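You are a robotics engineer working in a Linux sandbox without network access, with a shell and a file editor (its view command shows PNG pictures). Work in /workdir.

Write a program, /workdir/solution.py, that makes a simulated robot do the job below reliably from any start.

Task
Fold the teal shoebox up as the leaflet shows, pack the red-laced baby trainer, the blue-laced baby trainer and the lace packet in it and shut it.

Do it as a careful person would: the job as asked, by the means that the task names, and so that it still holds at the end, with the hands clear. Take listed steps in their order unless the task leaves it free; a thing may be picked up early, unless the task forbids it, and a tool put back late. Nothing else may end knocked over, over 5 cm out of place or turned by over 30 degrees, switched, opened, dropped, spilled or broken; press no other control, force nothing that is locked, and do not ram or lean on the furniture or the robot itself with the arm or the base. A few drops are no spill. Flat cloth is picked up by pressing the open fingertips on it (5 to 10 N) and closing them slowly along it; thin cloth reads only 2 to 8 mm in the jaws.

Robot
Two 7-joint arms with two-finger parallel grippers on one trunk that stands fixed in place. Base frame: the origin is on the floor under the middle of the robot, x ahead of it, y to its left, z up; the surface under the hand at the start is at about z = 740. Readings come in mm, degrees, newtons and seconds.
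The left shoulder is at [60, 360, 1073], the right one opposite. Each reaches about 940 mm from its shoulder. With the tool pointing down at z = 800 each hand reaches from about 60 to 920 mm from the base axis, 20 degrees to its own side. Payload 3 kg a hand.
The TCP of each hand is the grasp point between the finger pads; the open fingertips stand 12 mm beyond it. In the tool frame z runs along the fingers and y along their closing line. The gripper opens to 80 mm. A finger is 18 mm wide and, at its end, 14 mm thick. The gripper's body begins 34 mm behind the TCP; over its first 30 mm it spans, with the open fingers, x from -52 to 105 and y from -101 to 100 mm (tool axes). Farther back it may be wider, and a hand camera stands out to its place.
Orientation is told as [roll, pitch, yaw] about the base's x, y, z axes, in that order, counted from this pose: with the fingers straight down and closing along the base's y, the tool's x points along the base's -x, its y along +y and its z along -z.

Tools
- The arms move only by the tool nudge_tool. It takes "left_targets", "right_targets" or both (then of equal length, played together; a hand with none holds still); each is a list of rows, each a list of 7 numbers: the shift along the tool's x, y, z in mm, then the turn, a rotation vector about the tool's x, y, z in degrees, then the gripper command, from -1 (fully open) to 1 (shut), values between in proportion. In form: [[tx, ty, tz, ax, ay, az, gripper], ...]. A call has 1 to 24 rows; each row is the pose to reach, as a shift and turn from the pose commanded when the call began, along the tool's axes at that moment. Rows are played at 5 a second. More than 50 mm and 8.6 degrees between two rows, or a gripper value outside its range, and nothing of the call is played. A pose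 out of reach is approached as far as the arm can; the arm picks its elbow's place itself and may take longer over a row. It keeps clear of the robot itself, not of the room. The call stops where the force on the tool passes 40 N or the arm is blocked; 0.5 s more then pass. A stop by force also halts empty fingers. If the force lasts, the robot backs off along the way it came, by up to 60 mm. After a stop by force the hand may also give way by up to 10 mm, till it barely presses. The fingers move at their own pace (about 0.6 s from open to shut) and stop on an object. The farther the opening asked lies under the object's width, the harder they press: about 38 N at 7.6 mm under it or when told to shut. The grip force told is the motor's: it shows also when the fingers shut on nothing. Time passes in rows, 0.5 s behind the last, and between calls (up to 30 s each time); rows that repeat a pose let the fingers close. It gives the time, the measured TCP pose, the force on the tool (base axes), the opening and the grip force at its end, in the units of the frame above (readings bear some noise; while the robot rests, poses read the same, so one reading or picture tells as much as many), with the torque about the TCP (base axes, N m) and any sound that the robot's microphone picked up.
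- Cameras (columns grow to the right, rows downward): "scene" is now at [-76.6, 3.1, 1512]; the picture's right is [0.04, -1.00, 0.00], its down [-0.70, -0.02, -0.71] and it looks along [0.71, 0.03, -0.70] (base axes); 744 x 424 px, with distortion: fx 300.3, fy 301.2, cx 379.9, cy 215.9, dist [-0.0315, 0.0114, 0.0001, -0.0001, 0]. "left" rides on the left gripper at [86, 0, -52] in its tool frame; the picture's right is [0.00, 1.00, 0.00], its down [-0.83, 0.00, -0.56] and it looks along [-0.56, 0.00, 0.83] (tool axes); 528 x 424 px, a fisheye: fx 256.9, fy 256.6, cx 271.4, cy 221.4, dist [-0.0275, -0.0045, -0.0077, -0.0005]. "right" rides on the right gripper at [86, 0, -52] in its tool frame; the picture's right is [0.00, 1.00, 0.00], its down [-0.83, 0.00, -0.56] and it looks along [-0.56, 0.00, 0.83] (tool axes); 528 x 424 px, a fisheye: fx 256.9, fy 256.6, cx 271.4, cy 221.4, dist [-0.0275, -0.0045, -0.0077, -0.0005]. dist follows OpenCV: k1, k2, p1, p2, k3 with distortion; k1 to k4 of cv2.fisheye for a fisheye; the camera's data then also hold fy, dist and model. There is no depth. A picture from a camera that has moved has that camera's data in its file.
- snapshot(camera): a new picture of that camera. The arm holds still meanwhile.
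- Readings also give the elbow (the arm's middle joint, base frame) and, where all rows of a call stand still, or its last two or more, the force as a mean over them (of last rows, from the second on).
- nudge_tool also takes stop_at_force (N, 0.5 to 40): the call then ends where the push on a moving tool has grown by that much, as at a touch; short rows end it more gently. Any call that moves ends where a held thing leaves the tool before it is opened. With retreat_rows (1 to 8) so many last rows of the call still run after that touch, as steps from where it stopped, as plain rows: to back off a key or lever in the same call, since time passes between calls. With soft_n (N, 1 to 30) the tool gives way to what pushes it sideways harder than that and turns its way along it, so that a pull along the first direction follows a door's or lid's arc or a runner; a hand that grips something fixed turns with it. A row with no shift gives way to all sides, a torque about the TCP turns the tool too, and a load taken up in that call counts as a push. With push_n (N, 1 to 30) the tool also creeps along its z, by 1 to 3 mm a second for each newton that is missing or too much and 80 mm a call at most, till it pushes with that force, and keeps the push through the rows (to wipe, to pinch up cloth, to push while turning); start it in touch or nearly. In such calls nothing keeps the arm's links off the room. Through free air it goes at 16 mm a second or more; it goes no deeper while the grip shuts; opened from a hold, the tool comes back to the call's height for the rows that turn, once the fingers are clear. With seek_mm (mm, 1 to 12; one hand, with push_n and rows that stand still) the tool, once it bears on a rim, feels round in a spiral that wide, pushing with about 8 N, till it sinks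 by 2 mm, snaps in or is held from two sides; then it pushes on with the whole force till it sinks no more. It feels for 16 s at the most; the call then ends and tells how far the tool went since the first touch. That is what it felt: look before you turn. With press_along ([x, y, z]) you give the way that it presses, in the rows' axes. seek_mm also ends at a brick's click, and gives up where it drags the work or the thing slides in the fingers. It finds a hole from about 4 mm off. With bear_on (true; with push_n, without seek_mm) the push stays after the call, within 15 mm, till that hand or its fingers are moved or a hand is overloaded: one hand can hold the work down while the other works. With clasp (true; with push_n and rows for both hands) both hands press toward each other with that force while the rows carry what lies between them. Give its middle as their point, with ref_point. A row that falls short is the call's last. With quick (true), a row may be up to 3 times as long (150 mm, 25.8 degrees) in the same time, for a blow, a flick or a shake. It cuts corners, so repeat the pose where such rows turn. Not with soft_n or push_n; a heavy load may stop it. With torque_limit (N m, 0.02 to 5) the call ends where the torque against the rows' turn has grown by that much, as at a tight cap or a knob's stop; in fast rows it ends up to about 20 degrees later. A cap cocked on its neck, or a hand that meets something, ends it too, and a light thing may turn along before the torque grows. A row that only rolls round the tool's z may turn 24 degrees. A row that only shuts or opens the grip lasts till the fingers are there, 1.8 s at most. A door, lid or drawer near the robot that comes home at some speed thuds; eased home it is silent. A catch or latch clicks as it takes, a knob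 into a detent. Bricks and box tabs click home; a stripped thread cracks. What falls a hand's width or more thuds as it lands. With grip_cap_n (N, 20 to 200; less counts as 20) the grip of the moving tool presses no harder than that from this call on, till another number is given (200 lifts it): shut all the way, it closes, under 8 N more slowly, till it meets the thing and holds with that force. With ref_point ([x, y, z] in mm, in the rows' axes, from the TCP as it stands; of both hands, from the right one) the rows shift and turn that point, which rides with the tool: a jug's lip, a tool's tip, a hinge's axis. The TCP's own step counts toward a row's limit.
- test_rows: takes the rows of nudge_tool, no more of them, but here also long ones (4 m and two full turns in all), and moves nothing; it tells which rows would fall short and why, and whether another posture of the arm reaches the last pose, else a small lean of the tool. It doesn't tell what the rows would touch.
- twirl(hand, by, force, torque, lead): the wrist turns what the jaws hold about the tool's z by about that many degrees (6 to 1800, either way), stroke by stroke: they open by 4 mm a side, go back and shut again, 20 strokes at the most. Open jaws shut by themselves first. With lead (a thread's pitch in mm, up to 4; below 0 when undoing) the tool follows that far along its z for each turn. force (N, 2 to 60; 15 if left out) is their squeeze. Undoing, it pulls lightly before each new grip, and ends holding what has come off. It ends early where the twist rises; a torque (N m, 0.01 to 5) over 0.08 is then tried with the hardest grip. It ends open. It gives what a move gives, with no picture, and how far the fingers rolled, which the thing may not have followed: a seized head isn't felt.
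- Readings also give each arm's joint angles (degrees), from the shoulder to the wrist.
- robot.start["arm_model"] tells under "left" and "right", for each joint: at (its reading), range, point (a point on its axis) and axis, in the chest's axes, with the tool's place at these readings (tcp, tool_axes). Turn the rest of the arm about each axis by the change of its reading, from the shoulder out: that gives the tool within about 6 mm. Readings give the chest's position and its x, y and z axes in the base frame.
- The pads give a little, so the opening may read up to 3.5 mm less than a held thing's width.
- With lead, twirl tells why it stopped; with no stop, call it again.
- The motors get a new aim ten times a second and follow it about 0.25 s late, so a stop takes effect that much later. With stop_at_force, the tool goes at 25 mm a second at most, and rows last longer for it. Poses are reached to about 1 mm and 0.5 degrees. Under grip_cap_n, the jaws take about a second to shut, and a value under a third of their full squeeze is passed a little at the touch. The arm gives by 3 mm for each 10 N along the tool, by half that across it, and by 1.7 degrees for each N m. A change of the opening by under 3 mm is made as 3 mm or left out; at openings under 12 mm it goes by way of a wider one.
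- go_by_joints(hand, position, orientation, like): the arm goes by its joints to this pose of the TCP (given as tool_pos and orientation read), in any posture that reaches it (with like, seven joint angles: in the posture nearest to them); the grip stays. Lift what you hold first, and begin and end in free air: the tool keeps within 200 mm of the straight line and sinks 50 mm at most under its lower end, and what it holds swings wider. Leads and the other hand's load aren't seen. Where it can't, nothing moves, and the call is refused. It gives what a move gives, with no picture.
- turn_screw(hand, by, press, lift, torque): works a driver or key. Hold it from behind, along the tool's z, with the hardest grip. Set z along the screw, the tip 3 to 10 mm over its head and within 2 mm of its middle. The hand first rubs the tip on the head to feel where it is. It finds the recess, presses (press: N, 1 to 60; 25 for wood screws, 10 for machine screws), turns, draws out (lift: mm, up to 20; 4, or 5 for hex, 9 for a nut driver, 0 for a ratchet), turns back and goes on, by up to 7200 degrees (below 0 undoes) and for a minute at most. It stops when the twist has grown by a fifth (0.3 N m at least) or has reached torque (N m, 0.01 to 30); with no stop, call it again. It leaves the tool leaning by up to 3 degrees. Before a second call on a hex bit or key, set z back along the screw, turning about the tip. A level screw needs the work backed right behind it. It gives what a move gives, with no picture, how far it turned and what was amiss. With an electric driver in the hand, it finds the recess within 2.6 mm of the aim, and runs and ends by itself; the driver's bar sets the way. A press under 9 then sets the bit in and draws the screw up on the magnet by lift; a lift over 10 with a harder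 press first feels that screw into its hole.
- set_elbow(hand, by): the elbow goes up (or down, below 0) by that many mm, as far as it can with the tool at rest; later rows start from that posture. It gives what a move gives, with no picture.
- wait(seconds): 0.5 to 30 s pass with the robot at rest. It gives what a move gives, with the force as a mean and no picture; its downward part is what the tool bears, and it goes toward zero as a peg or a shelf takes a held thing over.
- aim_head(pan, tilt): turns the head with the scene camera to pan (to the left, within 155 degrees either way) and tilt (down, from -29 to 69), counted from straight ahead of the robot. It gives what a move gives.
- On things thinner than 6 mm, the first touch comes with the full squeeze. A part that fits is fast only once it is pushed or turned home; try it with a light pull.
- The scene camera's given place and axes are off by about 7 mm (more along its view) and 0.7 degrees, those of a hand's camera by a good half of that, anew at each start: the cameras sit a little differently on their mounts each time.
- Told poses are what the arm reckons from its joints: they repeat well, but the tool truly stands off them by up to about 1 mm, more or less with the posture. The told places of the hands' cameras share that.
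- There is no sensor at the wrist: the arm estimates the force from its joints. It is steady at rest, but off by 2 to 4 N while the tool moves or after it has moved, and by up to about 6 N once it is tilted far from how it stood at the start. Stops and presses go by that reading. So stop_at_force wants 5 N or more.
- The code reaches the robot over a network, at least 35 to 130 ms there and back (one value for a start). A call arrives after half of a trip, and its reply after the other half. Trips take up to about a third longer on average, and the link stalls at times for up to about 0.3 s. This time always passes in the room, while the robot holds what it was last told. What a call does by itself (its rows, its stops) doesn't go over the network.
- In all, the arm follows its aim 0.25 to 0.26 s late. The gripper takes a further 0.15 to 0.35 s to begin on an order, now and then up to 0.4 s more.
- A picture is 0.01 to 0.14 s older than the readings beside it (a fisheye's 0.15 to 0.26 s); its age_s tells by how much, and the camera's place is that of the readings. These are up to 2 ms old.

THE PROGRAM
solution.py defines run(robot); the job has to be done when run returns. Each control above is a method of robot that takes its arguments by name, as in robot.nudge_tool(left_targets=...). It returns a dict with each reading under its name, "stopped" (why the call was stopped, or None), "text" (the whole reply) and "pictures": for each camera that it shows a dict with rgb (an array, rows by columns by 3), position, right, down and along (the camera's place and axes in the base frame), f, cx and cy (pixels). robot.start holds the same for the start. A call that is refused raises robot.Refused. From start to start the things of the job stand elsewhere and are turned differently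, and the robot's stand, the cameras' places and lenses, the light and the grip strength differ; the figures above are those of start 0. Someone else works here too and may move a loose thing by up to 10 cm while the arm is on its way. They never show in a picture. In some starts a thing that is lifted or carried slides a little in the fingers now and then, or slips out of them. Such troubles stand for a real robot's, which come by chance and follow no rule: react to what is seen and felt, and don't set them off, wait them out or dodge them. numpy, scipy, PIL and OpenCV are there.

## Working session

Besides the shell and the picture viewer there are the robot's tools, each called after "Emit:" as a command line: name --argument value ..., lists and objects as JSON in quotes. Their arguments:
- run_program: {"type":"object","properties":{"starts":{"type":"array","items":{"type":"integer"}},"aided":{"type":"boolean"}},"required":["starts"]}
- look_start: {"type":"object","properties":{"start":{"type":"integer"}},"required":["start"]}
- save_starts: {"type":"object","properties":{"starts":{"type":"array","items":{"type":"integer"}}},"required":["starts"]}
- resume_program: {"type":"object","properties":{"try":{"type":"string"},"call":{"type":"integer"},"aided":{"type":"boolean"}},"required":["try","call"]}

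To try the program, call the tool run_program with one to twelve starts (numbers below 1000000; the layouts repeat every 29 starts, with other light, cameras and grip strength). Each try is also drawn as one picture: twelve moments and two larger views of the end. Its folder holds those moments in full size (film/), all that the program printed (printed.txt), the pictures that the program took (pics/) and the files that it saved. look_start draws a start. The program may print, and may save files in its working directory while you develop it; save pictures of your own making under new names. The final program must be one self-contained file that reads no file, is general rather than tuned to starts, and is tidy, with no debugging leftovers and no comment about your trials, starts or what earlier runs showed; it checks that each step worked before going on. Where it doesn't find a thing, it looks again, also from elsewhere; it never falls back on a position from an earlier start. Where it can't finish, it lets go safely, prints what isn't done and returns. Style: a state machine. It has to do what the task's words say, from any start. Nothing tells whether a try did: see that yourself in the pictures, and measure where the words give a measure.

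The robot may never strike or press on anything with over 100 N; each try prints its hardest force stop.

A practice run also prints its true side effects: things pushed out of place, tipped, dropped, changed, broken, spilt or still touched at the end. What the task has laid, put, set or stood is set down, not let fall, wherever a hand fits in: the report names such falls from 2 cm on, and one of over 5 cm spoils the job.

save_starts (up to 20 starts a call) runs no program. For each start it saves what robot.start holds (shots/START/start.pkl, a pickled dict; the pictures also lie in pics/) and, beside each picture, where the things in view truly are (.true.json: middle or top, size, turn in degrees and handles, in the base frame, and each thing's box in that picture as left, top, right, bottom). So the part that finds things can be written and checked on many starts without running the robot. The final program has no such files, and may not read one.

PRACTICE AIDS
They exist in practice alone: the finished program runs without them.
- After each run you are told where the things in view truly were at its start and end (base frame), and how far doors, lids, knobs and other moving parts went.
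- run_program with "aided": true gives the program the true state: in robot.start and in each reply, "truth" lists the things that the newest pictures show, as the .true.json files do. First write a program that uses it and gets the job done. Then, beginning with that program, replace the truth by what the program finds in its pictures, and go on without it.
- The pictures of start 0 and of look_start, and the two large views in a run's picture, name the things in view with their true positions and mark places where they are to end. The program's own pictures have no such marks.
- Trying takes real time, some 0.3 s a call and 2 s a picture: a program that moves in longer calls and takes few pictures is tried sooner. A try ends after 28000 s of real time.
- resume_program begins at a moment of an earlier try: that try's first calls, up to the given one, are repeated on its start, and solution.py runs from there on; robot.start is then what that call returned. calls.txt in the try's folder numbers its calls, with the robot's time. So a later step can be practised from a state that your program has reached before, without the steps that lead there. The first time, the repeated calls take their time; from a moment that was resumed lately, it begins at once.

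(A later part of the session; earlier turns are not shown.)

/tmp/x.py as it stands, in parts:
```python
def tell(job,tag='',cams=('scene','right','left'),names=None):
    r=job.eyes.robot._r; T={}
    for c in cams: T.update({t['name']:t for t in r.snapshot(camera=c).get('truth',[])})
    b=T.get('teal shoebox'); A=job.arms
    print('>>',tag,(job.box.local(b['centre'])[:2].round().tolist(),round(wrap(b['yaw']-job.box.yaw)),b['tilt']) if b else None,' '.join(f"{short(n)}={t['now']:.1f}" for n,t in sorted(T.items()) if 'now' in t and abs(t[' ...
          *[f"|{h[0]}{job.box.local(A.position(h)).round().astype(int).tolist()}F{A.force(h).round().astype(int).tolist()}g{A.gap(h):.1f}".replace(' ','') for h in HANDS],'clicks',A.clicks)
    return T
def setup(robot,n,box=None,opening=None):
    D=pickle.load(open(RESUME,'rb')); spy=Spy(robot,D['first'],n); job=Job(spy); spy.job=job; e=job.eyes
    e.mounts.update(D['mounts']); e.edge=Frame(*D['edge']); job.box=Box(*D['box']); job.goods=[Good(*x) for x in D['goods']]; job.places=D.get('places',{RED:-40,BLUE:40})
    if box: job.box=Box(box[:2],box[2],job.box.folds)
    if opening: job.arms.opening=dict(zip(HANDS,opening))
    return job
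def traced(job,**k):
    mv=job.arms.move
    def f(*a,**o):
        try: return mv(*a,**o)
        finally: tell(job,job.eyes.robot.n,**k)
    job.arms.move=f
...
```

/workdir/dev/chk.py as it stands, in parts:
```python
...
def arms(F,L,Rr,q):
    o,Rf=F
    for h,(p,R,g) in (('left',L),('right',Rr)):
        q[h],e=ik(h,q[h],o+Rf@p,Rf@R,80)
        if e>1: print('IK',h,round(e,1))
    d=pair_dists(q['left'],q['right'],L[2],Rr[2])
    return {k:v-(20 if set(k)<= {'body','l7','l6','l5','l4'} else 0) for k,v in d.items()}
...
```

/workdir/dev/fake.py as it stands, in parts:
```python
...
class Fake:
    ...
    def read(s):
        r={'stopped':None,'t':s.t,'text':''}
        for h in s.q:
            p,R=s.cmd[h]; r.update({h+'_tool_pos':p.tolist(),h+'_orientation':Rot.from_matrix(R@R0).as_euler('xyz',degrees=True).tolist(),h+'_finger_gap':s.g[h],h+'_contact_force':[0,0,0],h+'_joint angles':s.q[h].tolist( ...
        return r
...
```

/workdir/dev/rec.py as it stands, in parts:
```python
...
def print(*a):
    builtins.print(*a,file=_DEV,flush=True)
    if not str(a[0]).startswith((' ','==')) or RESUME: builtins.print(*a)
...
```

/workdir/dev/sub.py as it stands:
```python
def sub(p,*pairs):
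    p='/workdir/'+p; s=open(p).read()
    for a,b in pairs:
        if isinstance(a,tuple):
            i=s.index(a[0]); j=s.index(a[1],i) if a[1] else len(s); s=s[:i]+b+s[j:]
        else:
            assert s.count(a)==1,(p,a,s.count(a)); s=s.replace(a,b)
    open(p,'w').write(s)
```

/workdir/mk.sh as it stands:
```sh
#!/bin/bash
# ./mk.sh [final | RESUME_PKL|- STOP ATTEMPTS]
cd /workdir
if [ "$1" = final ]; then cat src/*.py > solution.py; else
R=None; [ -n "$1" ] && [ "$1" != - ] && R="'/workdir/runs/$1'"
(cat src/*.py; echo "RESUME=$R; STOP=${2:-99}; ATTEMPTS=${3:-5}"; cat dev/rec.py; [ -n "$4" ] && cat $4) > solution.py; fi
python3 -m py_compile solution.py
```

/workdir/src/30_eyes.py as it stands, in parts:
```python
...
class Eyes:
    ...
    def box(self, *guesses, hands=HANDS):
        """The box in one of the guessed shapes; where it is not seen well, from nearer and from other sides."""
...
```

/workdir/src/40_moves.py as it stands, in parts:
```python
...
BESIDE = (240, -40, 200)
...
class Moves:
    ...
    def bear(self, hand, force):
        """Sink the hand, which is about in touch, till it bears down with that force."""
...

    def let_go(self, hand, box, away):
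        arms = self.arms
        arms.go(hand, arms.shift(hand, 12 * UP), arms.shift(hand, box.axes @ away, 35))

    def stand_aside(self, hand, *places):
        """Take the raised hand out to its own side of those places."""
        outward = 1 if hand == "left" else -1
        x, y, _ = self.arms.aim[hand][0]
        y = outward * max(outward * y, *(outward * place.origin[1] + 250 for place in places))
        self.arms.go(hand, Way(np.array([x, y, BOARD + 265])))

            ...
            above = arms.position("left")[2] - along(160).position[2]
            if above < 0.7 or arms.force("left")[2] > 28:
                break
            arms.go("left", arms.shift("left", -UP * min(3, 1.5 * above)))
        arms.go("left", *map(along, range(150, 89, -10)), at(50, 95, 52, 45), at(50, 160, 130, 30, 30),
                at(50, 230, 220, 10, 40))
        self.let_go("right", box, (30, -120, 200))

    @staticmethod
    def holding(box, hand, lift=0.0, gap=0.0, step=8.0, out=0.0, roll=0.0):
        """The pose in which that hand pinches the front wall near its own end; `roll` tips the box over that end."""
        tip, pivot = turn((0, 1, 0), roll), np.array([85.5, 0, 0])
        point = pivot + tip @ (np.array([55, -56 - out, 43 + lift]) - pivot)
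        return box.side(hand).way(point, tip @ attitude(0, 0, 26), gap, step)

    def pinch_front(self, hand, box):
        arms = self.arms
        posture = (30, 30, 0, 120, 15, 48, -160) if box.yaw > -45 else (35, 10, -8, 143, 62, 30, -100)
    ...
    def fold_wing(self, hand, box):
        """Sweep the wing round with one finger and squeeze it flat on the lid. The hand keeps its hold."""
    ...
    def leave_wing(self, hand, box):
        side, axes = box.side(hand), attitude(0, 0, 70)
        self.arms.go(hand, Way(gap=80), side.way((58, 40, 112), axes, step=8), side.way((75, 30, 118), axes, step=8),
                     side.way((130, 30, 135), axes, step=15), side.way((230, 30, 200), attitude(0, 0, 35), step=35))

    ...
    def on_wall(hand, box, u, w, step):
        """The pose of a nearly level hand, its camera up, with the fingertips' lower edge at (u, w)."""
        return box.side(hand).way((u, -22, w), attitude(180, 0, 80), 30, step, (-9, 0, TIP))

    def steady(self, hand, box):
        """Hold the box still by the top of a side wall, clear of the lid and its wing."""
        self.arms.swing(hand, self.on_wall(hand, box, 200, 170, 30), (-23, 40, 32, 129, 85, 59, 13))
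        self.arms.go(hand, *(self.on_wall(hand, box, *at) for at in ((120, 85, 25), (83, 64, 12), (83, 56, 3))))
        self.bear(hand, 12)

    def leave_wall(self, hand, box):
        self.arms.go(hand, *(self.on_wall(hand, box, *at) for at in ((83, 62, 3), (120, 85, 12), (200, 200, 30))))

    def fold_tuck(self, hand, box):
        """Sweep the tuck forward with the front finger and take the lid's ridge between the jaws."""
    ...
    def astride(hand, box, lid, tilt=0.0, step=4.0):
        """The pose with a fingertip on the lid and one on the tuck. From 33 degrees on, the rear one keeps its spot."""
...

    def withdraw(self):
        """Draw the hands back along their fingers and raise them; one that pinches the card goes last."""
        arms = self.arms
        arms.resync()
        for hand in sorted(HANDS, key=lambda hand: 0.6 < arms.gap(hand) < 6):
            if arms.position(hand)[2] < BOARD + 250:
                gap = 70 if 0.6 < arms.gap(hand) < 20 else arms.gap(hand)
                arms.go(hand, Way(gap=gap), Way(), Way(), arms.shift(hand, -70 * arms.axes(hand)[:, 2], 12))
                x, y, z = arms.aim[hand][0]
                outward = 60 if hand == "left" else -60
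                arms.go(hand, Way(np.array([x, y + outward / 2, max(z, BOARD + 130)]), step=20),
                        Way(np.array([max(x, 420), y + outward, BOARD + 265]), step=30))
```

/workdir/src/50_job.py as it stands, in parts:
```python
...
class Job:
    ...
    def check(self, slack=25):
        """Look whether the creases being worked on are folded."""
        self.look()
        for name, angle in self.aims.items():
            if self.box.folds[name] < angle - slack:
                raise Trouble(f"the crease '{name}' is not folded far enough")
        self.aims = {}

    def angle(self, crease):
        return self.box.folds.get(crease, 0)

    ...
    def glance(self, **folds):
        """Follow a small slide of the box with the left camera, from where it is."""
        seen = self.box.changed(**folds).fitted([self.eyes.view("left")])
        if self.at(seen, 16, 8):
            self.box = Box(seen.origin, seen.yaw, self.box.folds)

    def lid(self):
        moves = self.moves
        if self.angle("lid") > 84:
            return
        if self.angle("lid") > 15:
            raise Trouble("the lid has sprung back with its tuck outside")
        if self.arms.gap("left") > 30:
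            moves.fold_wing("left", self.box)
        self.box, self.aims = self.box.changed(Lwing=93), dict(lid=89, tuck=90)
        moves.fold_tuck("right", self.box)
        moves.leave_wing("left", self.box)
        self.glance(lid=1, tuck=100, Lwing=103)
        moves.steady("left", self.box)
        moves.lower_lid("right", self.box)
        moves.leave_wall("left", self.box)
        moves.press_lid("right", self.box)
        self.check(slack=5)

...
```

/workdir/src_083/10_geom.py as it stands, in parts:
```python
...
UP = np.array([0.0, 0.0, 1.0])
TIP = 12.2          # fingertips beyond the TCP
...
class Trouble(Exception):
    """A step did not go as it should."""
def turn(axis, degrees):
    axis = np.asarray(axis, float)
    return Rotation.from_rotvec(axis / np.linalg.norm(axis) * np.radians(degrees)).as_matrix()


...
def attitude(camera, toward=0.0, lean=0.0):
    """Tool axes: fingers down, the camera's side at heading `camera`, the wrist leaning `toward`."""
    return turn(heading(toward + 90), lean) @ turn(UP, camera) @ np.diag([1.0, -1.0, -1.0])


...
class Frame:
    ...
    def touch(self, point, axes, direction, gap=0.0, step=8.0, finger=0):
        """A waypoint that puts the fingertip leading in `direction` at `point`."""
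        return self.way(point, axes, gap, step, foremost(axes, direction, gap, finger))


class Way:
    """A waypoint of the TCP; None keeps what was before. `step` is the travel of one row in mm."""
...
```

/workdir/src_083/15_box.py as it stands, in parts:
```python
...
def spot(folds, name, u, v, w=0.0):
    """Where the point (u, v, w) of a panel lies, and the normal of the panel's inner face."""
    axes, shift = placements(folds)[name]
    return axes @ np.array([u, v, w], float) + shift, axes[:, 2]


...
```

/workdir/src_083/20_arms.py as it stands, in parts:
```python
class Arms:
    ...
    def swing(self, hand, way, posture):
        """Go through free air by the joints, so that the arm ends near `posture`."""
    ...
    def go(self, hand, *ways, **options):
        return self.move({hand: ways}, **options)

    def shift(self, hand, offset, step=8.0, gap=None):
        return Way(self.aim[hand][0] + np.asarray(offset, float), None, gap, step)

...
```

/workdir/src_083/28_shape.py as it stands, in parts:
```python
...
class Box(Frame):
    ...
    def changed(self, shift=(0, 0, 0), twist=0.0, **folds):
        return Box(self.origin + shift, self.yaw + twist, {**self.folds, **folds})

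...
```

```bash
cd /workdir; cat > /tmp/e.py <<'E'
def run(robot):
    job=setup(robot,389,opening=(0,80)); traced(job,cams=('scene','left'),names=('lid','tuck','Lwing'))
    m=job.moves; arms=job.arms
    job.box = job.box.changed(Lwing=93)
    m.fold_tuck("right", job.box); m.leave_wing("left", job.box)
    job.glance(lid=1, tuck=100, Lwing=103); tell(job,'glanced')
    m.steady("left", job.box); box=job.box; hand='right'
    arms.go(hand, *(m.astride(hand, box, lid) for lid in (2, 8, 15, 22, 28, 33)))
    arms.go(hand, *(m.astride(hand, box, lid, lid - 33) for lid in (39, 45)))
    arms.go(hand, *(m.astride(hand, box, lid, lid - 33) for lid in (51, 57)))
    arms.go(hand, m.astride(hand, box, 60, 27))
    arms.go(hand, m.astride(hand, box, 64, 31),stop_at_force=9)
E
cat dev/trace.py /tmp/e.py > /tmp/x.py; ./mk.sh 089_start60/state_389.pkl 99 1 /tmp/x.py; grep -n "^38[89]\|^390" runs/089_start60/calls.txt | cut -c1-120
```

```text
388:388 679.7 s snapshot
389:389 680.9 s wait
390:390 682.7 s go_by_joints
```

Emit:
resume_program --try "089_start60" --call 389 --aided true

```text
start 60: the program ran to its end; ended at 713 s after 36 calls; force stops 0; side effects: baby box lid is still touched; baby box flap is still touched; baby box left roll is still touched; picture: runs/090_start60/film.png
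truly, at the start (base frame, mm): teal shoebox middle [637.0, -75.0, 747.0], turned 47.0 degrees; red-laced baby trainer middle [750.0, 226.0, 766.0], turned -160.0 degrees; teal shoebox inside top [634.0, -72.0, 748.0], turned 47.0 degrees; blue-laced baby trainer middle [749.0, -272.0, 766.0], turned 107.0 degrees; lace packet middle [470.0, -310.0, 755.0], turned 5.0 degrees; teal shoebox right lid wing middle [582.0, 113.0, 747.0], turned to 0.0 degrees (shut 90.0, open 0.0); teal shoebox tuck flap middle [457.0, 96.0, 747.0], turned to 0.0 degrees (shut 90.0, open 0.0); teal shoebox lid middle [515.0, 41.0, 747.0], turned to 0.0 degrees (shut 90.0, open 0.0); teal shoebox back wall middle [576.0, -17.0, 747.0], turned to -0.0 degrees (shut 90.0, open 0.0); teal shoebox right back ear middle [651.0, 60.0, 747.0], turned to 0.0 degrees (shut 90.0, open 0.0); packing kit board middle [613.0, 3.0, 743.0], turned -90.0 degrees; teal shoebox left lid wing middle [446.0, -30.0, 747.0], turned to 0.0 degrees (shut 90.0, open 0.0); teal shoebox left back ear middle [503.0, -96.0, 747.0], turned to 0.0 degrees (shut 90.0, open 0.0); teal shoebox right outer wall middle [716.0, 8.0, 747.0], turned to 0.0 degrees (shut 90.0, open 0.0); teal shoebox left inner wall middle [516.0, -202.0, 747.0], turned to -0.0 degrees (shut 90.0, open 0.0); teal shoebox right wall top middle [737.0, 30.0, 747.0], turned to -0.0 degrees (shut 90.0, open 0.0)
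truly, at the end (base frame, mm): teal shoebox middle [511.0, -41.0, 747.0], turned -86.0 degrees; red-laced baby trainer middle [507.0, 6.0, 768.0], turned -84.0 degrees; blue-laced baby trainer middle [517.0, -95.0, 768.0], turned -81.0 degrees; lace packet middle [512.0, -43.0, 757.0], turned 94.0 degrees; teal shoebox tuck flap middle [465.0, -45.0, 823.0], turned to 109.6 degrees (shut 90.0, open 0.0); teal shoebox left wall top middle [505.0, 43.0, 804.0], turned to 88.5 degrees (shut 90.0, open 0.0); teal shoebox left lid wing middle [501.0, 31.0, 808.0], turned to 103.3 degrees (shut 90.0, open 0.0); teal shoebox lid middle [516.0, -41.0, 826.0], turned to 65.5 degrees (shut 90.0, open 0.0); teal shoebox left outer wall middle [505.0, 45.0, 776.0], turned to 89.5 degrees (shut 90.0, open 0.0); teal shoebox left inner wall middle [505.0, 40.0, 776.0], turned to 90.8 degrees (shut 90.0, open 0.0); teal shoebox front wall middle [456.0, -45.0, 775.0], turned to 90.1 degrees (shut 90.0, open 0.0); teal shoebox right lid wing middle [512.0, -118.0, 807.0], turned to 92.8 degrees (shut 90.0, open 0.0); teal shoebox right wall top middle [518.0, -124.0, 804.0], turned to 87.6 degrees (shut 90.0, open 0.0); teal shoebox right front ear middle [487.0, -127.0, 774.0], turned to 89.5 degrees (shut 90.0, open 0.0); teal shoebox right inner wall middle [518.0, -122.0, 776.0], turned to 92.4 degrees (shut 90.0, open 0.0); teal shoebox right outer wall middle [518.0, -127.0, 776.0], turned to 89.6 degrees (shut 90.0, open 0.0)
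truly, parts that move: teal shoebox right lid wing turns from 90 (shut) to 0 (open) degrees: 0 at the start, 0 to 172 on the way, 92.8 at the end; teal shoebox tuck flap turns from 90 (shut) to 0 (open) degrees: 0 at the start, -0.3 to 114 on the way, 109.6 at the end; teal shoebox lid turns from 90 (shut) to 0 (open) degrees: 0 at the start, 0 to 65.5 on the way, 65.5 at the end; teal shoebox back wall turns from 90 (shut) to 0 (open) degrees: -0 at the start, -0.1 to 155 on the way, 90.8 at the end; teal shoebox right back ear turns from 90 (shut) to 0 (open) degrees: 0 at the start, -30.4 to 164.6 on the way, 89.5 at the end; teal shoebox left lid wing turns from 90 (shut) to 0 (open) degrees: 0 at the start, 0 to 172 on the way, 103.3 at the end; teal shoebox left back ear turns from 90 (shut) to 0 (open) degrees: 0 at the start, -30.4 to 162.8 on the way, 89.5 at the end; teal shoebox right outer wall turns from 90 (shut) to 0 (open) degrees: 0 at the start, -2.1 to 90.5 on the way, 89.6 at the end
>> 391 ([2.0, -2.0], 1, 0) Lwing=172.0 |l[-58,53,113]F[2,-5,2]g5.1 |r[40,135,270]F[-4,-2,1]g79.9 clicks 0
>> 392 ([2.0, 0.0], 1, 0) Lwing=172.0 tuck=100.3 |l[-58,53,113]F[1,-4,2]g5.1 |r[11,42,174]F[1,-1,5]g40.0 clicks 0
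>> 393 ([2.0, 0.0], 1, 0) Lwing=103.5 tuck=99.9 |l[-230,29,199]F[2,-3,2]g80.1 |r[11,41,174]F[-1,-1,4]g40.3 clicks 0
>> glanced ([2.0, -1.0], -1, 0) back=89.3 front=90.1 Lbe=89.5 Lin=90.8 Lwing=103.5 Ltop=88.5 Rbe=89.5 Rin=92.4 Rwing=92.9 Rout=89.6 Rtop=87.6 tuck=99.9 |l[-228,37,199]F[2,-3,2]g80.1 |r[13,40,174]F[-1,-1,4]g40.3 clicks 0
>> 396 ([2.0, -1.0], -1, 0) Lwing=103.5 tuck=99.5 |l[-211,-21,181]F[3,-4,1]g30.6 |r[13,40,174]F[-2,0,3]g40.3 clicks 0
>> 397 ([2.0, -1.0], -1, 0) Lwing=103.5 tuck=99.3 |l[-93,-22,70]F[2,-5,10]g30.6 |r[13,40,174]F[-1,0,4]g40.3 clicks 0
>> 398 ([2.0, 3.0], 0, 0) Lwing=103.4 lid=35.7 tuck=110.1 |l[-93,-22,70]F[2,-6,10]g30.6 |r[11,-5,133]F[1,-2,5]g33.7 clicks 0
>> 399 ([2.0, 3.0], 0, 0) Lwing=103.3 lid=45.8 tuck=111.1 |l[-93,-22,70]F[2,-6,10]g30.6 |r[12,-19,118]F[0,-1,3]g40.0 clicks 0
>> 400 ([2.0, 3.0], 0, 0) Lwing=103.3 lid=57.4 tuck=111.0 |l[-93,-22,70]F[1,-6,10]g30.6 |r[12,-29,101]F[1,0,4]g40.0 clicks 0
>> 401 ([2.0, 3.0], 0, 0) Lwing=103.3 lid=61.0 tuck=110.2 |l[-93,-22,70]F[1,-6,8]g30.6 |r[11,-32,96]F[-1,0,4]g40.0 clicks 0
>> 402 ([2.0, 3.0], 0, 0) Lwing=103.3 lid=65.5 tuck=109.6 |l[-93,-22,70]F[2,-4,10]g30.6 |r[12,-34,90]F[-2,-1,4]g40.0 clicks 0
```

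```bash
cd /workdir; cp -r src src_089; cat > /tmp/p.py <<'E'
exec(open('dev/sub.py').read())
sub('src/40_moves.py',
 ('return box.side(hand).way((u, -22, w), attitude(180, 0, 80), 30, step, (-9, 0, TIP))','return box.side(hand).way((u, -27, w), attitude(180, 0, 80), 30, step, (-9, 0, TIP))'),
 ('((120, 85, 25), (83, 64, 12), (83, 56, 3))','((120, 85, 25), (80.5, 64, 12), (80.5, 56, 3))'),
 ('((83, 62, 3), (120, 85, 12), (200, 200, 30))','((82, 62, 3), (120, 85, 12), (200, 200, 30))'),
 (('    @staticmethod\n    def astride','    def withdraw'),'''    def catch_tuck(self, hand, box, lid):
        """Fold the tuck of a lid that has sprung back, and take the ridge between the jaws with the lid at that angle."""
        arms, side = self.arms, box.side(hand)

        def along(share, gap=80, lift=0, step=5):
            now = np.interp(share, (0, 0.5), (box.folds["lid"], lid))
            folds = {"back": 91, "lid": now, "tuck": np.interp(share, (0, 1), (box.folds["tuck"], 111))}
            point, normal = spot(folds, "tuck", 10, 259)
            return side.touch(point + lift * UP, self.following(now), normal, gap, step, 1)

        arms.swing(hand, along(0, lift=110, step=30), (25, 5, -5, 135, 10, 45, -60))
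        arms.go(hand, along(0, lift=12, step=20), *map(along, np.linspace(0, 1, 7)), *(along(1, gap) for gap in (70, 60, 50, 40)),
                Way())

    @staticmethod
    def following(lid):
        """The hand's axes for that angle of the lid: it turns with the lid till the tuck is in, then rights itself."""
        return attitude(0, -90, np.interp(lid, (33, 65, 69, 73, 78), (0, 32, 21, 10, 0)))

    def astride(self, hand, box, lid, step=4.0):
        """The pose with a fingertip on the lid and one on the tuck. From 33 degrees on, the rear one keeps its spot."""
        first, gap = min(lid, 33), 40
        hinge, ridge = (spot({"back": 91, "lid": first}, "lid", 10, v)[0] for v in (113, 222.5))
        behind, ahead = np.tan(np.radians(first)), np.tan(np.radians(67 - first))
        depth = gap / (behind + ahead)
        tip = hinge + turn((1, 0, 0), lid - first) @ (ridge - hinge + (0, depth * behind + 1, 0.5 - depth))
        return box.side(hand).way(tip, self.following(lid), gap, step, (0, -gap / 2, TIP))

    def lower_lid(self, hand, box, start):
        """Carry the lid down by its ridge till the tuck's edge is inside the front wall."""
        arms = self.arms
        arms.go(hand, *(self.astride(hand, box, lid) for lid in (2, 8, 15, 22, 28, 33, 39, 45, 51, 57) if lid >= start))
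        if arms.go(hand, self.astride(hand, box, 65), stop_at_force=9):
            raise Trouble("the tuck does not go in")

    def over_lid(self, hand, box):
        way = self.astride(hand, box, box.folds["lid"], 20)
        self.arms.swing(hand, Way(way.position + 120 * UP, way.axes, way.gap), (25, 5, -5, 135, 10, 45, -60))
        self.arms.go(hand, Way(way.position + 15 * UP, step=20))

    def press_lid(self, hand, box, start):
        arms = self.arms
        arms.go(hand, *(self.astride(hand, box, lid) for lid in (69, 73, 78, 84) if lid >= start), self.astride(hand, box, 89, 2))
        self.bear(hand, 12)
        arms.go(hand, arms.shift(hand, 15 * UP), arms.shift(hand, 130 * UP, 25), box.side(hand).way(BESIDE, attitude(0), 80, 35))

'''))
sub('src/50_job.py',
 (('    def lid(self):','    def let_go'),'''    def take_ridge(self):
        """The right hand folds the tuck and takes the lid by its ridge, the left holds the box. The lid's angle then."""
        moves = self.moves
        if self.angle("tuck") > 40:
            lid = np.clip(self.angle("lid") + 5, 33, 57)
            moves.steady("left", self.box)
            moves.catch_tuck("right", self.box, lid)
            return lid
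        if self.arms.gap("left") > 30:
            moves.fold_wing("left", self.box)
        moves.fold_tuck("right", self.box)
        moves.leave_wing("left", self.box)
        self.glance(lid=1, tuck=100, Lwing=103)
        moves.steady("left", self.box)
        return 0

    def lid(self):
        moves, lid = self.moves, self.angle("lid")
        if lid > 84:
            return
        self.box, self.aims = self.box.changed(Lwing=100), dict(lid=89, tuck=90)
        if lid > 63:
            moves.stand_aside("left", self.box)
            moves.over_lid("right", self.box)
        else:
            moves.lower_lid("right", self.box, self.take_ridge())
            moves.leave_wall("left", self.box)
        moves.press_lid("right", self.box, lid)
        self.check(slack=5)

'''),
 ('''            moves.lower_lid("right", self.box, self.take_ridge())
''','''            lid = self.take_ridge()
            moves.lower_lid("right", self.box, lid)
'''))
E
python3 /tmp/p.py; cat src/15_box.py | tail -5 >/dev/null; cat src/28_shape.py; cat > /tmp/e.py <<'E'
def run(robot):
    job=setup(robot,412,opening=(80,80)); traced(job,cams=('scene','left'),names=('lid','tuck','Lwing'))
    try: job.lid()
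    except Trouble as t: print('T',t)
E
cat dev/trace.py /tmp/e.py > /tmp/x.py; ./mk.sh 089_start60/state_412.pkl 99 1 /tmp/x.py
```

```text
def rim_points(outline, step):
    """Points along a panel's outline, and the direction of the outline at each."""
    corners = np.array([(*corner, CARD / 2) for corner in outline])
    points, directions = [], []
    for start, end in zip(corners, np.roll(corners, -1, 0)):
        length = np.linalg.norm(end - start)
        count = int(np.ceil(length / step))
        points += list(np.linspace(start, end, count, endpoint=False))
        directions += [(end - start) / length] * count
    return np.array(points), np.array(directions)


HUB = np.array([0.0, 50.0, 0.0])        # the middle of the flat blank
RIMS = {name: rim_points(panel[3], 7.0) for name, panel in PANELS.items()}


class Box(Frame):
    """The box as it stands: the frame of its floor and the angles of its creases."""

    def __init__(self, origin, yaw, folds=None):
        super().__init__((origin[0], origin[1], BOARD), yaw)
        self.folds = dict(folds or {})

    def changed(self, shift=(0, 0, 0), twist=0.0, **folds):
        return Box(self.origin + shift, self.yaw + twist, {**self.folds, **folds})

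    def middle(self):
        return self.origin if self.folds.get("back", 0) > 45 else self(HUB)

    def values(self, creases):
        return np.array([*self.origin[:2], self.yaw, *(self.folds.get(name, 0.0) for name in creases)])

    def with_values(self, values, creases):
        return Box(values[:2], values[2], {**self.folds, **dict(zip(creases, values[3:]))})

    def rims(self, ahead=0.0):
        """The outline points of every panel in the base frame, `ahead` mm along the outline."""
        placed = placements(self.folds)
        return [self((points + ahead * directions) @ placed[name][0].T + placed[name][1])
                for name, (points, directions) in RIMS.items()]

    def silhouette(self, view):
        canvas = np.zeros(view.teal.shape, np.uint8)
        for rim in self.rims():
            cv2.fillPoly(canvas, [np.round(view.project(rim) * 8).astype(np.int32)], 1, shift=3)
        return canvas > 0

    def misfit(self, views):
        """The pixels that contradict this box, as a share of the card that the views show."""
        wrong = 0
        for view in views:
            drawn = self.silhouette(view)
            wrong += np.count_nonzero(view.card & ~drawn) + np.count_nonzero(drawn & view.bare)
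        return wrong / max(1, sum(np.count_nonzero(view.card) for view in views))

    def edges(self, view, reach):
        """Which outline points lie on the silhouette, their normals in the picture, and the card's edge seen there."""
        pixels, ahead = (view.project(np.vstack(self.rims(step))) for step in (2.0, 2.5))
        normals = (ahead - pixels)[:, ::-1] * (1, -1)
        normals /= np.linalg.norm(normals, axis=1, keepdims=True) + 1e-9
        covered = view.sample(self.silhouette(view), pixels[:, None] + normals[:, None] * np.array([[2.0], [-2.0]])) > 0.5
        normals[covered[:, 0]] *= -1
        steps = np.arange(-reach - 3, reach + 3.1, 0.5)
        lines = pixels[:, None] + normals[:, None] * steps[:, None]
        inside = view.sample(view.card, lines) > 0.5
        leaving = inside[:, :-1] & ~inside[:, 1:] & (abs(steps[:-1]) <= reach)
        nearest = np.argmin(np.where(leaving, abs(steps[:-1]), np.inf), 1)
        fall = np.maximum(-np.diff(view.sample(view.tealness, lines)), 0) ** 2 + 1e-6
        fall *= abs(steps[:-1] - steps[nearest, None]) <= 2.5
        found = pixels + normals * (fall @ (steps[:-1] + 0.25) / fall.sum(1))[:, None]
        beyond = view.sample(view.vivid, found[:, None] + normals[:, None] * 3)[:, 0] > 0.5
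        chosen = (covered[:, 0] != covered[:, 1]) & leaving.any(1) & beyond
        return chosen, normals[chosen], found[chosen]

    def centred(self, views):
        """This box, shifted so that its silhouettes lie on the card."""
        shifts = []
        for view in views:
            drawn = self.silhouette(view)[::3, ::3]
            if drawn.any() and view.card[::3, ::3].any():
                seen, own = (view.ground(3 * pixels_of(mask).mean(0), 20) for mask in (view.card[::3, ::3], drawn))
                shifts.append(seen - own)
        return self.changed(np.mean(shifts, 0)) if shifts else self

    def searched(self, views):
        """This box at the place and in the direction that fit the views best."""
        start = self.centred(views).centred(views)
        tries = (start.changed(twist=twist).centred(views).centred(views) for twist in range(0, 360, 15))
        return min(tries, key=lambda box: box.misfit(views))

    def loose(self):
        """The creases that have been bent and are not locked at a right angle."""
        return [name for name, angle in self.folds.items() if angle != 90]

    def reshaped(self, views):
        """This box with its loose creases set, one by one, to the angles that fit the views best."""
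        box = self
        for name in self.loose() * 2:
            box = min([box, *(box.changed(**{name: angle}) for angle in range(1, 107, 15))],
                      key=lambda each: each.misfit(views))
        return box

    def fitted(self, views, reaches=(16, 8, 4, 3)):
        """This box with its place, its direction and its loose creases fitted to the card's edges."""
        creases = self.loose()
        box, centre = self, np.r_[self.values(creases), 0]
        spread = np.array([50, 50, 30, *[8] * len(creases), 0.5])
        for reach in reaches:
            edges = [box.edges(view, reach) for view in views]

            def errors(values):
                points = np.vstack(self.with_values(values, creases).rims(2.0))
                return np.concatenate([np.sum((view.project(points[chosen]) - found) * normals, 1)
                                       for view, (chosen, normals, found) in zip(views, edges)]) + values[-1]

            box = self.with_values(settle(errors, np.r_[box.values(creases), 0], centre, spread, reach / 4, 2), creases)
        return box


def calibrate(box, views):
    """Corrects the mounts of {hand: views} by the flat blank, which they show from several sides."""
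    values = centre = np.r_[box.values(()), np.zeros(13)]
    spread = np.array([50, 50, 30, *[3, 3, 3, 0.4, 0.4, 0.4] * 2, 0.5])
    pairs = [(view, slice(3 + 6 * index, 9 + 6 * index)) for index, hand in enumerate(HANDS) for view in views[hand]]
    for reach in (12, 6, 3, 3):
        edges = [box.edges(view, reach) for view, _ in pairs]

        def errors(values):
            points = np.vstack(box.with_values(values, ()).rims(2.0))
            return np.concatenate([np.sum((view.project(points[chosen], values[part]) - found) * normals, 1)
                                   for (view, part), (chosen, normals, found) in zip(pairs, edges)]) + values[-1]

        values = settle(errors, values, centre, spread, reach / 2, 2)
        box = box.with_values(values, ())
        for view, part in pairs:
            view.mount[:] = values[part]
    return box
```

Emit:
resume_program --try "089_start60" --call 412 --aided true

```text
start 60: the program ran to its end; ended at 751 s after 20 calls; force stops 0; side effects: baby box flap is still touched; baby box left dust is still touched; baby box left roll is still touched; picture: runs/091_start60/film.png
truly, at the start (base frame, mm): teal shoebox middle [637.0, -75.0, 747.0], turned 47.0 degrees; red-laced baby trainer middle [750.0, 226.0, 766.0], turned -160.0 degrees; teal shoebox inside top [634.0, -72.0, 748.0], turned 47.0 degrees; blue-laced baby trainer middle [749.0, -272.0, 766.0], turned 107.0 degrees; lace packet middle [470.0, -310.0, 755.0], turned 5.0 degrees; teal shoebox right lid wing middle [582.0, 113.0, 747.0], turned to 0.0 degrees (shut 90.0, open 0.0); teal shoebox tuck flap middle [457.0, 96.0, 747.0], turned to 0.0 degrees (shut 90.0, open 0.0); teal shoebox lid middle [515.0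, 41.0, 747.0], turned to 0.0 degrees (shut 90.0, open 0.0); teal shoebox back wall middle [576.0, -17.0, 747.0], turned to -0.0 degrees (shut 90.0, open 0.0); teal shoebox right back ear middle [651.0, 60.0, 747.0], turned to 0.0 degrees (shut 90.0, open 0.0); packing kit board middle [613.0, 3.0, 743.0], turned -90.0 degrees; teal shoebox left lid wing middle [446.0, -30.0, 747.0], turned to 0.0 degrees (shut 90.0, open 0.0); teal shoebox left back ear middle [503.0, -96.0, 747.0], turned to 0.0 degrees (shut 90.0, open 0.0); teal shoebox right outer wall middle [716.0, 8.0, 747.0], turned to 0.0 degrees (shut 90.0, open 0.0); teal shoebox left inner wall middle [516.0, -202.0, 747.0], turned to -0.0 degrees (shut 90.0, open 0.0); teal shoebox right wall top middle [737.0, 30.0, 747.0], turned to -0.0 degrees (shut 90.0, open 0.0)
truly, at the end (base frame, mm): teal shoebox middle [517.0, -41.0, 747.0], turned -86.0 degrees; red-laced baby trainer middle [513.0, 5.0, 768.0], turned -84.0 degrees; blue-laced baby trainer middle [519.0, -95.0, 768.0], turned -80.0 degrees; lace packet middle [518.0, -43.0, 757.0], turned 94.0 degrees; teal shoebox tuck flap middle [471.0, -45.0, 820.0], turned to 110.4 degrees (shut 90.0, open 0.0); teal shoebox left wall top middle [510.0, 42.0, 804.0], turned to 89.5 degrees (shut 90.0, open 0.0); teal shoebox left lid wing middle [508.0, 29.0, 807.0], turned to 108.1 degrees (shut 90.0, open 0.0); teal shoebox lid middle [522.0, -41.0, 825.0], turned to 68.3 degrees (shut 90.0, open 0.0); teal shoebox left outer wall middle [510.0, 44.0, 776.0], turned to 89.5 degrees (shut 90.0, open 0.0); teal shoebox left inner wall middle [510.0, 39.0, 776.0], turned to 89.8 degrees (shut 90.0, open 0.0); teal shoebox front wall middle [461.0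, -46.0, 775.0], turned to 90.3 degrees (shut 90.0, open 0.0); teal shoebox right lid wing middle [518.0, -118.0, 806.0], turned to 92.8 degrees (shut 90.0, open 0.0); teal shoebox right wall top middle [523.0, -125.0, 804.0], turned to 87.5 degrees (shut 90.0, open 0.0); teal shoebox right front ear middle [492.0, -127.0, 774.0], turned to 89.5 degrees (shut 90.0, open 0.0); teal shoebox right inner wall middle [523.0, -122.0, 776.0], turned to 92.4 degrees (shut 90.0, open 0.0); teal shoebox right outer wall middle [523.0, -127.0, 776.0], turned to 89.6 degrees (shut 90.0, open 0.0)
truly, parts that move: teal shoebox right lid wing turns from 90 (shut) to 0 (open) degrees: 0 at the start, 0 to 92.9 on the way, 92.8 at the end; teal shoebox tuck flap turns from 90 (shut) to 0 (open) degrees: 0 at the start, 0 to 110.8 on the way, 110.4 at the end; teal shoebox lid turns from 90 (shut) to 0 (open) degrees: 0 at the start, 0 to 68.3 on the way, 68.3 at the end; teal shoebox back wall turns from 90 (shut) to 0 (open) degrees: -0 at the start, -0 to 91.3 on the way, 89.4 at the end; teal shoebox right back ear turns from 90 (shut) to 0 (open) degrees: 0 at the start, 0 to 0 on the way, 0 at the end; teal shoebox left lid wing turns from 90 (shut) to 0 (open) degrees: 0 at the start, 0 to 172 on the way, 108.1 at the end; teal shoebox left back ear turns from 90 (shut) to 0 (open) degrees: 0 at the start, 0 to 0 on the way, 0 at the end; teal shoebox right outer wall turns from 90 (shut) to 0 (open) degrees: 0 at the start, 0 to 89.6 on the way, 89.6 at the end
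>> 414 ([1.0, -1.0], 0, 0) Lwing=103.2 lid=35.2 tuck=66.2 |l[-211,-26,181]F[2,-6,3]g30.4 |r[135,-16,265]F[-1,-2,2]g79.6 clicks 0
>> 415 ([1.0, -1.0], 0, 0) Lwing=103.2 lid=35.2 tuck=66.1 |l[-90,-27,69]F[3,-5,10]g30.4 |r[135,-16,265]F[0,-1,1]g79.6 clicks 0
>> 417 ([1.0, -1.0], 0, 0) Lwing=103.2 lid=35.2 tuck=66.1 |l[-90,-27,69]F[2,-5,9]g30.4 |r[11,-1,264]F[-1,-1,1]g79.6 clicks 0
>> 418 ([1.0, 0.0], 0, 0) Lwing=103.1 lid=45.1 tuck=106.2 |l[-90,-27,69]F[3,-5,9]g30.4 |r[11,-17,124]F[0,-2,2]g40.3 clicks 0
>> 419 ([1.0, 0.0], 0, 0) Lwing=103.1 lid=59.7 tuck=110.8 |l[-90,-26,69]F[3,-6,9]g30.4 |r[10,-30,101]F[-1,0,4]g40.3 clicks 0
   TEXT 420 stopped in row 4 (right hand): the force on the tool changed by as much as was asked; the commanded pose now l
>> 420 ([0.0, 2.0], 0, 0) Lwing=108.1 lid=68.3 tuck=110.4 |l[-90,-26,70]F[4,-4,2]g30.4 |r[11,-35,89]F[-2,0,2]g40.0 clicks 0
T the tuck does not go in
```

```bash
cd /workdir; cat > /tmp/p.py <<'E'
exec(open('dev/sub.py').read())
sub('src/40_moves.py',
 ('way((u, -27, w), attitude(180, 0, 80), 30, step','way((u, -36, w), attitude(180, 0, 80), 21, step'),
 ('(80.5, 64, 12), (80.5, 56, 3)','(81, 64, 12), (81, 56, 3)'),
 ('self.bear(hand, 12)\n\n    def leave_wall','self.bear(hand, 15)\n\n    def leave_wall'),
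 ('(33, 65, 69, 73, 78), (0, 32, 21, 10, 0)','(33, 64, 69, 73, 78), (0, 31, 21, 10, 0)'),
 ('self.astride(hand, box, 65), stop_at_force=9','self.astride(hand, box, 64), stop_at_force=11'))
E
python3 /tmp/p.py; ./mk.sh 089_start60/state_412.pkl 99 1 /tmp/x.py
```

```text
(no output)
```

Emit:
resume_program --try "089_start60" --call 412 --aided true

```text
start 60: the program ran to its end; ended at 772 s after 54 calls; force stops 0; side effects: none; picture: runs/092_start60/film.png
truly, at the start (base frame, mm): teal shoebox middle [637.0, -75.0, 747.0], turned 47.0 degrees; red-laced baby trainer middle [750.0, 226.0, 766.0], turned -160.0 degrees; teal shoebox inside top [634.0, -72.0, 748.0], turned 47.0 degrees; blue-laced baby trainer middle [749.0, -272.0, 766.0], turned 107.0 degrees; lace packet middle [470.0, -310.0, 755.0], turned 5.0 degrees; teal shoebox right lid wing middle [582.0, 113.0, 747.0], turned to 0.0 degrees (shut 90.0, open 0.0); teal shoebox tuck flap middle [457.0, 96.0, 747.0], turned to 0.0 degrees (shut 90.0, open 0.0); teal shoebox lid middle [515.0, 41.0, 747.0], turned to 0.0 degrees (shut 90.0, open 0.0); teal shoebox back wall middle [576.0, -17.0, 747.0], turned to -0.0 degrees (shut 90.0, open 0.0); teal shoebox right back ear middle [651.0, 60.0, 747.0], turned to 0.0 degrees (shut 90.0, open 0.0); packing kit board middle [613.0, 3.0, 743.0], turned -90.0 degrees; teal shoebox left lid wing middle [446.0, -30.0, 747.0], turned to 0.0 degrees (shut 90.0, open 0.0); teal shoebox left back ear middle [503.0, -96.0, 747.0], turned to 0.0 degrees (shut 90.0, open 0.0); teal shoebox right outer wall middle [716.0, 8.0, 747.0], turned to 0.0 degrees (shut 90.0, open 0.0); teal shoebox left inner wall middle [516.0, -202.0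, 747.0], turned to -0.0 degrees (shut 90.0, open 0.0); teal shoebox right wall top middle [737.0, 30.0, 747.0], turned to -0.0 degrees (shut 90.0, open 0.0)
truly, at the end (base frame, mm): teal shoebox left wall top middle [511.0, 44.0, 804.0], turned to 94.7 degrees (shut 90.0, open 0.0); teal shoebox right wall top middle [528.0, -123.0, 804.0], turned to 87.5 degrees (shut 90.0, open 0.0); teal shoebox left lid wing middle [511.0, 35.0, 781.0], turned to 98.0 degrees (shut 90.0, open 0.0); teal shoebox right lid wing middle [527.0, -116.0, 781.0], turned to 91.1 degrees (shut 90.0, open 0.0); teal shoebox left outer wall middle [511.0, 46.0, 776.0], turned to 89.6 degrees (shut 90.0, open 0.0); teal shoebox left inner wall middle [511.0, 41.0, 776.0], turned to 85.6 degrees (shut 90.0, open 0.0); teal shoebox right outer wall middle [528.0, -125.0, 776.0], turned to 89.6 degrees (shut 90.0, open 0.0); teal shoebox right inner wall middle [528.0, -120.0, 776.0], turned to 92.3 degrees (shut 90.0, open 0.0); teal shoebox lid middle [520.0, -40.0, 802.0], turned to 91.4 degrees (shut 90.0, open 0.0); teal shoebox front wall middle [464.0, -45.0, 775.0], turned to 89.4 degrees (shut 90.0, open 0.0); packing kit board middle [614.0, 3.0, 743.0], turned -90.0 degrees
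truly, parts that move: teal shoebox right lid wing turns from 90 (shut) to 0 (open) degrees: 0 at the start, 0 to 92.8 on the way, 91.1 at the end; teal shoebox tuck flap turns from 90 (shut) to 0 (open) degrees: 0 at the start, 0 to 109.1 on the way, 88.2 at the end; teal shoebox lid turns from 90 (shut) to 0 (open) degrees: 0 at the start, 0 to 91.5 on the way, 91.4 at the end; teal shoebox back wall turns from 90 (shut) to 0 (open) degrees: -0 at the start, -0 to 91.2 on the way, 90.6 at the end; teal shoebox right back ear turns from 90 (shut) to 0 (open) degrees: 0 at the start, 0 to 0 on the way, 0 at the end; teal shoebox left lid wing turns from 90 (shut) to 0 (open) degrees: 0 at the start, 0 to 103.2 on the way, 98 at the end; teal shoebox left back ear turns from 90 (shut) to 0 (open) degrees: 0 at the start, 0 to 0 on the way, 0 at the end; teal shoebox right outer wall turns from 90 (shut) to 0 (open) degrees: 0 at the start, 0 to 89.6 on the way, 89.6 at the end
>> 414 ([1.0, -1.0], 0, 0) Lwing=103.2 lid=35.2 tuck=66.2 |l[-211,-36,181]F[3,-6,2]g21.3 |r[135,-16,265]F[-1,-1,1]g79.6 clicks 0
>> 415 ([1.0, -1.0], 0, 0) Lwing=103.2 lid=35.2 tuck=66.1 |l[-90,-34,69]F[3,-7,12]g21.3 |r[135,-16,265]F[0,-1,0]g79.6 clicks 0
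>> 416 ([1.0, -1.0], 0, 0) Lwing=103.2 lid=35.2 tuck=66.1 |l[-90,-35,69]F[3,-6,16]g21.3 |r[135,-16,265]F[0,-1,0]g79.6 clicks 0
>> 418 ([1.0, -1.0], 0, 0) Lwing=103.2 lid=35.2 tuck=66.1 |l[-90,-35,69]F[3,-6,15]g21.3 |r[10,-1,265]F[-1,-2,2]g79.6 clicks 0
>> 419 ([-0.0, 3.0], 1, 0) Lwing=103.1 lid=46.1 tuck=104.4 |l[-90,-35,69]F[4,-6,13]g21.3 |r[10,-16,124]F[0,1,3]g40.3 clicks 0
>> 420 ([-0.0, 3.0], 2, 0) Lwing=103.1 lid=60.4 tuck=109.1 |l[-90,-35,69]F[4,-6,13]g21.3 |r[9,-29,101]F[-1,-2,4]g40.3 clicks 0
>> 421 ([-0.0, 3.0], 2, 0) Lwing=103.1 lid=66.4 tuck=108.6 |l[-90,-35,69]F[3,-6,13]g21.3 |r[10,-34,91]F[-2,-1,4]g40.3 clicks 0
>> 422 ([-1.0, 6.0], 2, 0) Lwing=103.1 lid=65.6 tuck=106.1 |l[-211,-36,211]F[4,-6,2]g21.3 |r[10,-34,90]F[0,0,3]g40.5 clicks 0
>> 423 ([-0.0, 5.0], 2, 0) Lwing=98.3 lid=88.3 tuck=91.3 |l[-211,-36,211]F[3,-6,0]g21.3 |r[10,-37,72]F[-1,-1,4]g40.0 clicks 0
>> 424 ([-0.0, 5.0], 2, 0) Lwing=98.2 lid=89.7 tuck=89.9 |l[-211,-36,211]F[3,-6,1]g21.3 |r[10,-37,70]F[-2,-2,5]g40.0 clicks 0
>> 425 ([-0.0, 5.0], 2, 0) Lwing=98.1 lid=91.0 tuck=88.5 |l[-211,-36,211]F[3,-6,1]g21.3 |r[10,-37,68]F[-2,-1,5]g40.0 clicks 0
>> 426 ([-0.0, 5.0], 2, 0) Lwing=98.0 lid=91.2 tuck=88.3 |l[-211,-36,211]F[3,-6,1]g21.3 |r[10,-37,68]F[-2,-2,8]g40.0 clicks 0
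>> 427 ([-0.0, 5.0], 2, 0) Lwing=98.0 lid=91.5 tuck=88.0 |l[-211,-36,211]F[3,-6,1]g21.3 |r[10,-36,68]F[-3,-2,10]g39.8 clicks 0
>> 428 ([-0.0, 5.0], 2, 0) Lwing=98.0 lid=91.4 tuck=88.2 |l[-211,-36,211]F[3,-7,1]g21.3 |r[240,-39,199]F[0,1,2]g80.1 clicks 0
>> 430 ([-0.0, 5.0], 2, 0) Lwing=98.0 lid=91.4 tuck=88.2 |l[-140,9,265]F[2,0,1]g79.9 |r[241,-39,199]F[0,-1,0]g80.1 clicks 0
>> 432 ([-0.0, 5.0], 2, 0) Lwing=98.0 lid=91.4 tuck=88.2 |l[-139,9,264]F[0,1,0]g79.9 |r[140,-9,265]F[0,-2,0]g80.1 clicks 0
  box 434 [521. -38.] -84.3 ('err', [1.1, 1.6], -0.3) m0.027 lid=88/91 back=92 Lwing=100/98 Rwing=92/91
```

```bash
cd /workdir; cat > /tmp/p.py <<'E'
exec(open('dev/sub.py').read())
sub('src/40_moves.py',
 ('way((u, -36, w), attitude(180, 0, 80), 21, step','way((u, -32, w), attitude(180, 0, 80), 27, step'),
 ('self.bear(hand, 15)\n\n    def leave_wall','self.bear(hand, 11)\n\n    def leave_wall'),
 ('''            point, normal = spot(folds, "tuck", 10, 259)
            return side.touch(point + lift * UP, self.following(now), normal, gap, step, 1)
''','''            return side.way(spot(folds, "tuck", 10, 260)[0] + lift * UP, self.following(now), gap, step, (0, gap / 2, TIP))
'''))
E
python3 /tmp/p.py; ./mk.sh 089_start60/state_412.pkl 99 1 /tmp/x.py
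```

```text
(no output)
```

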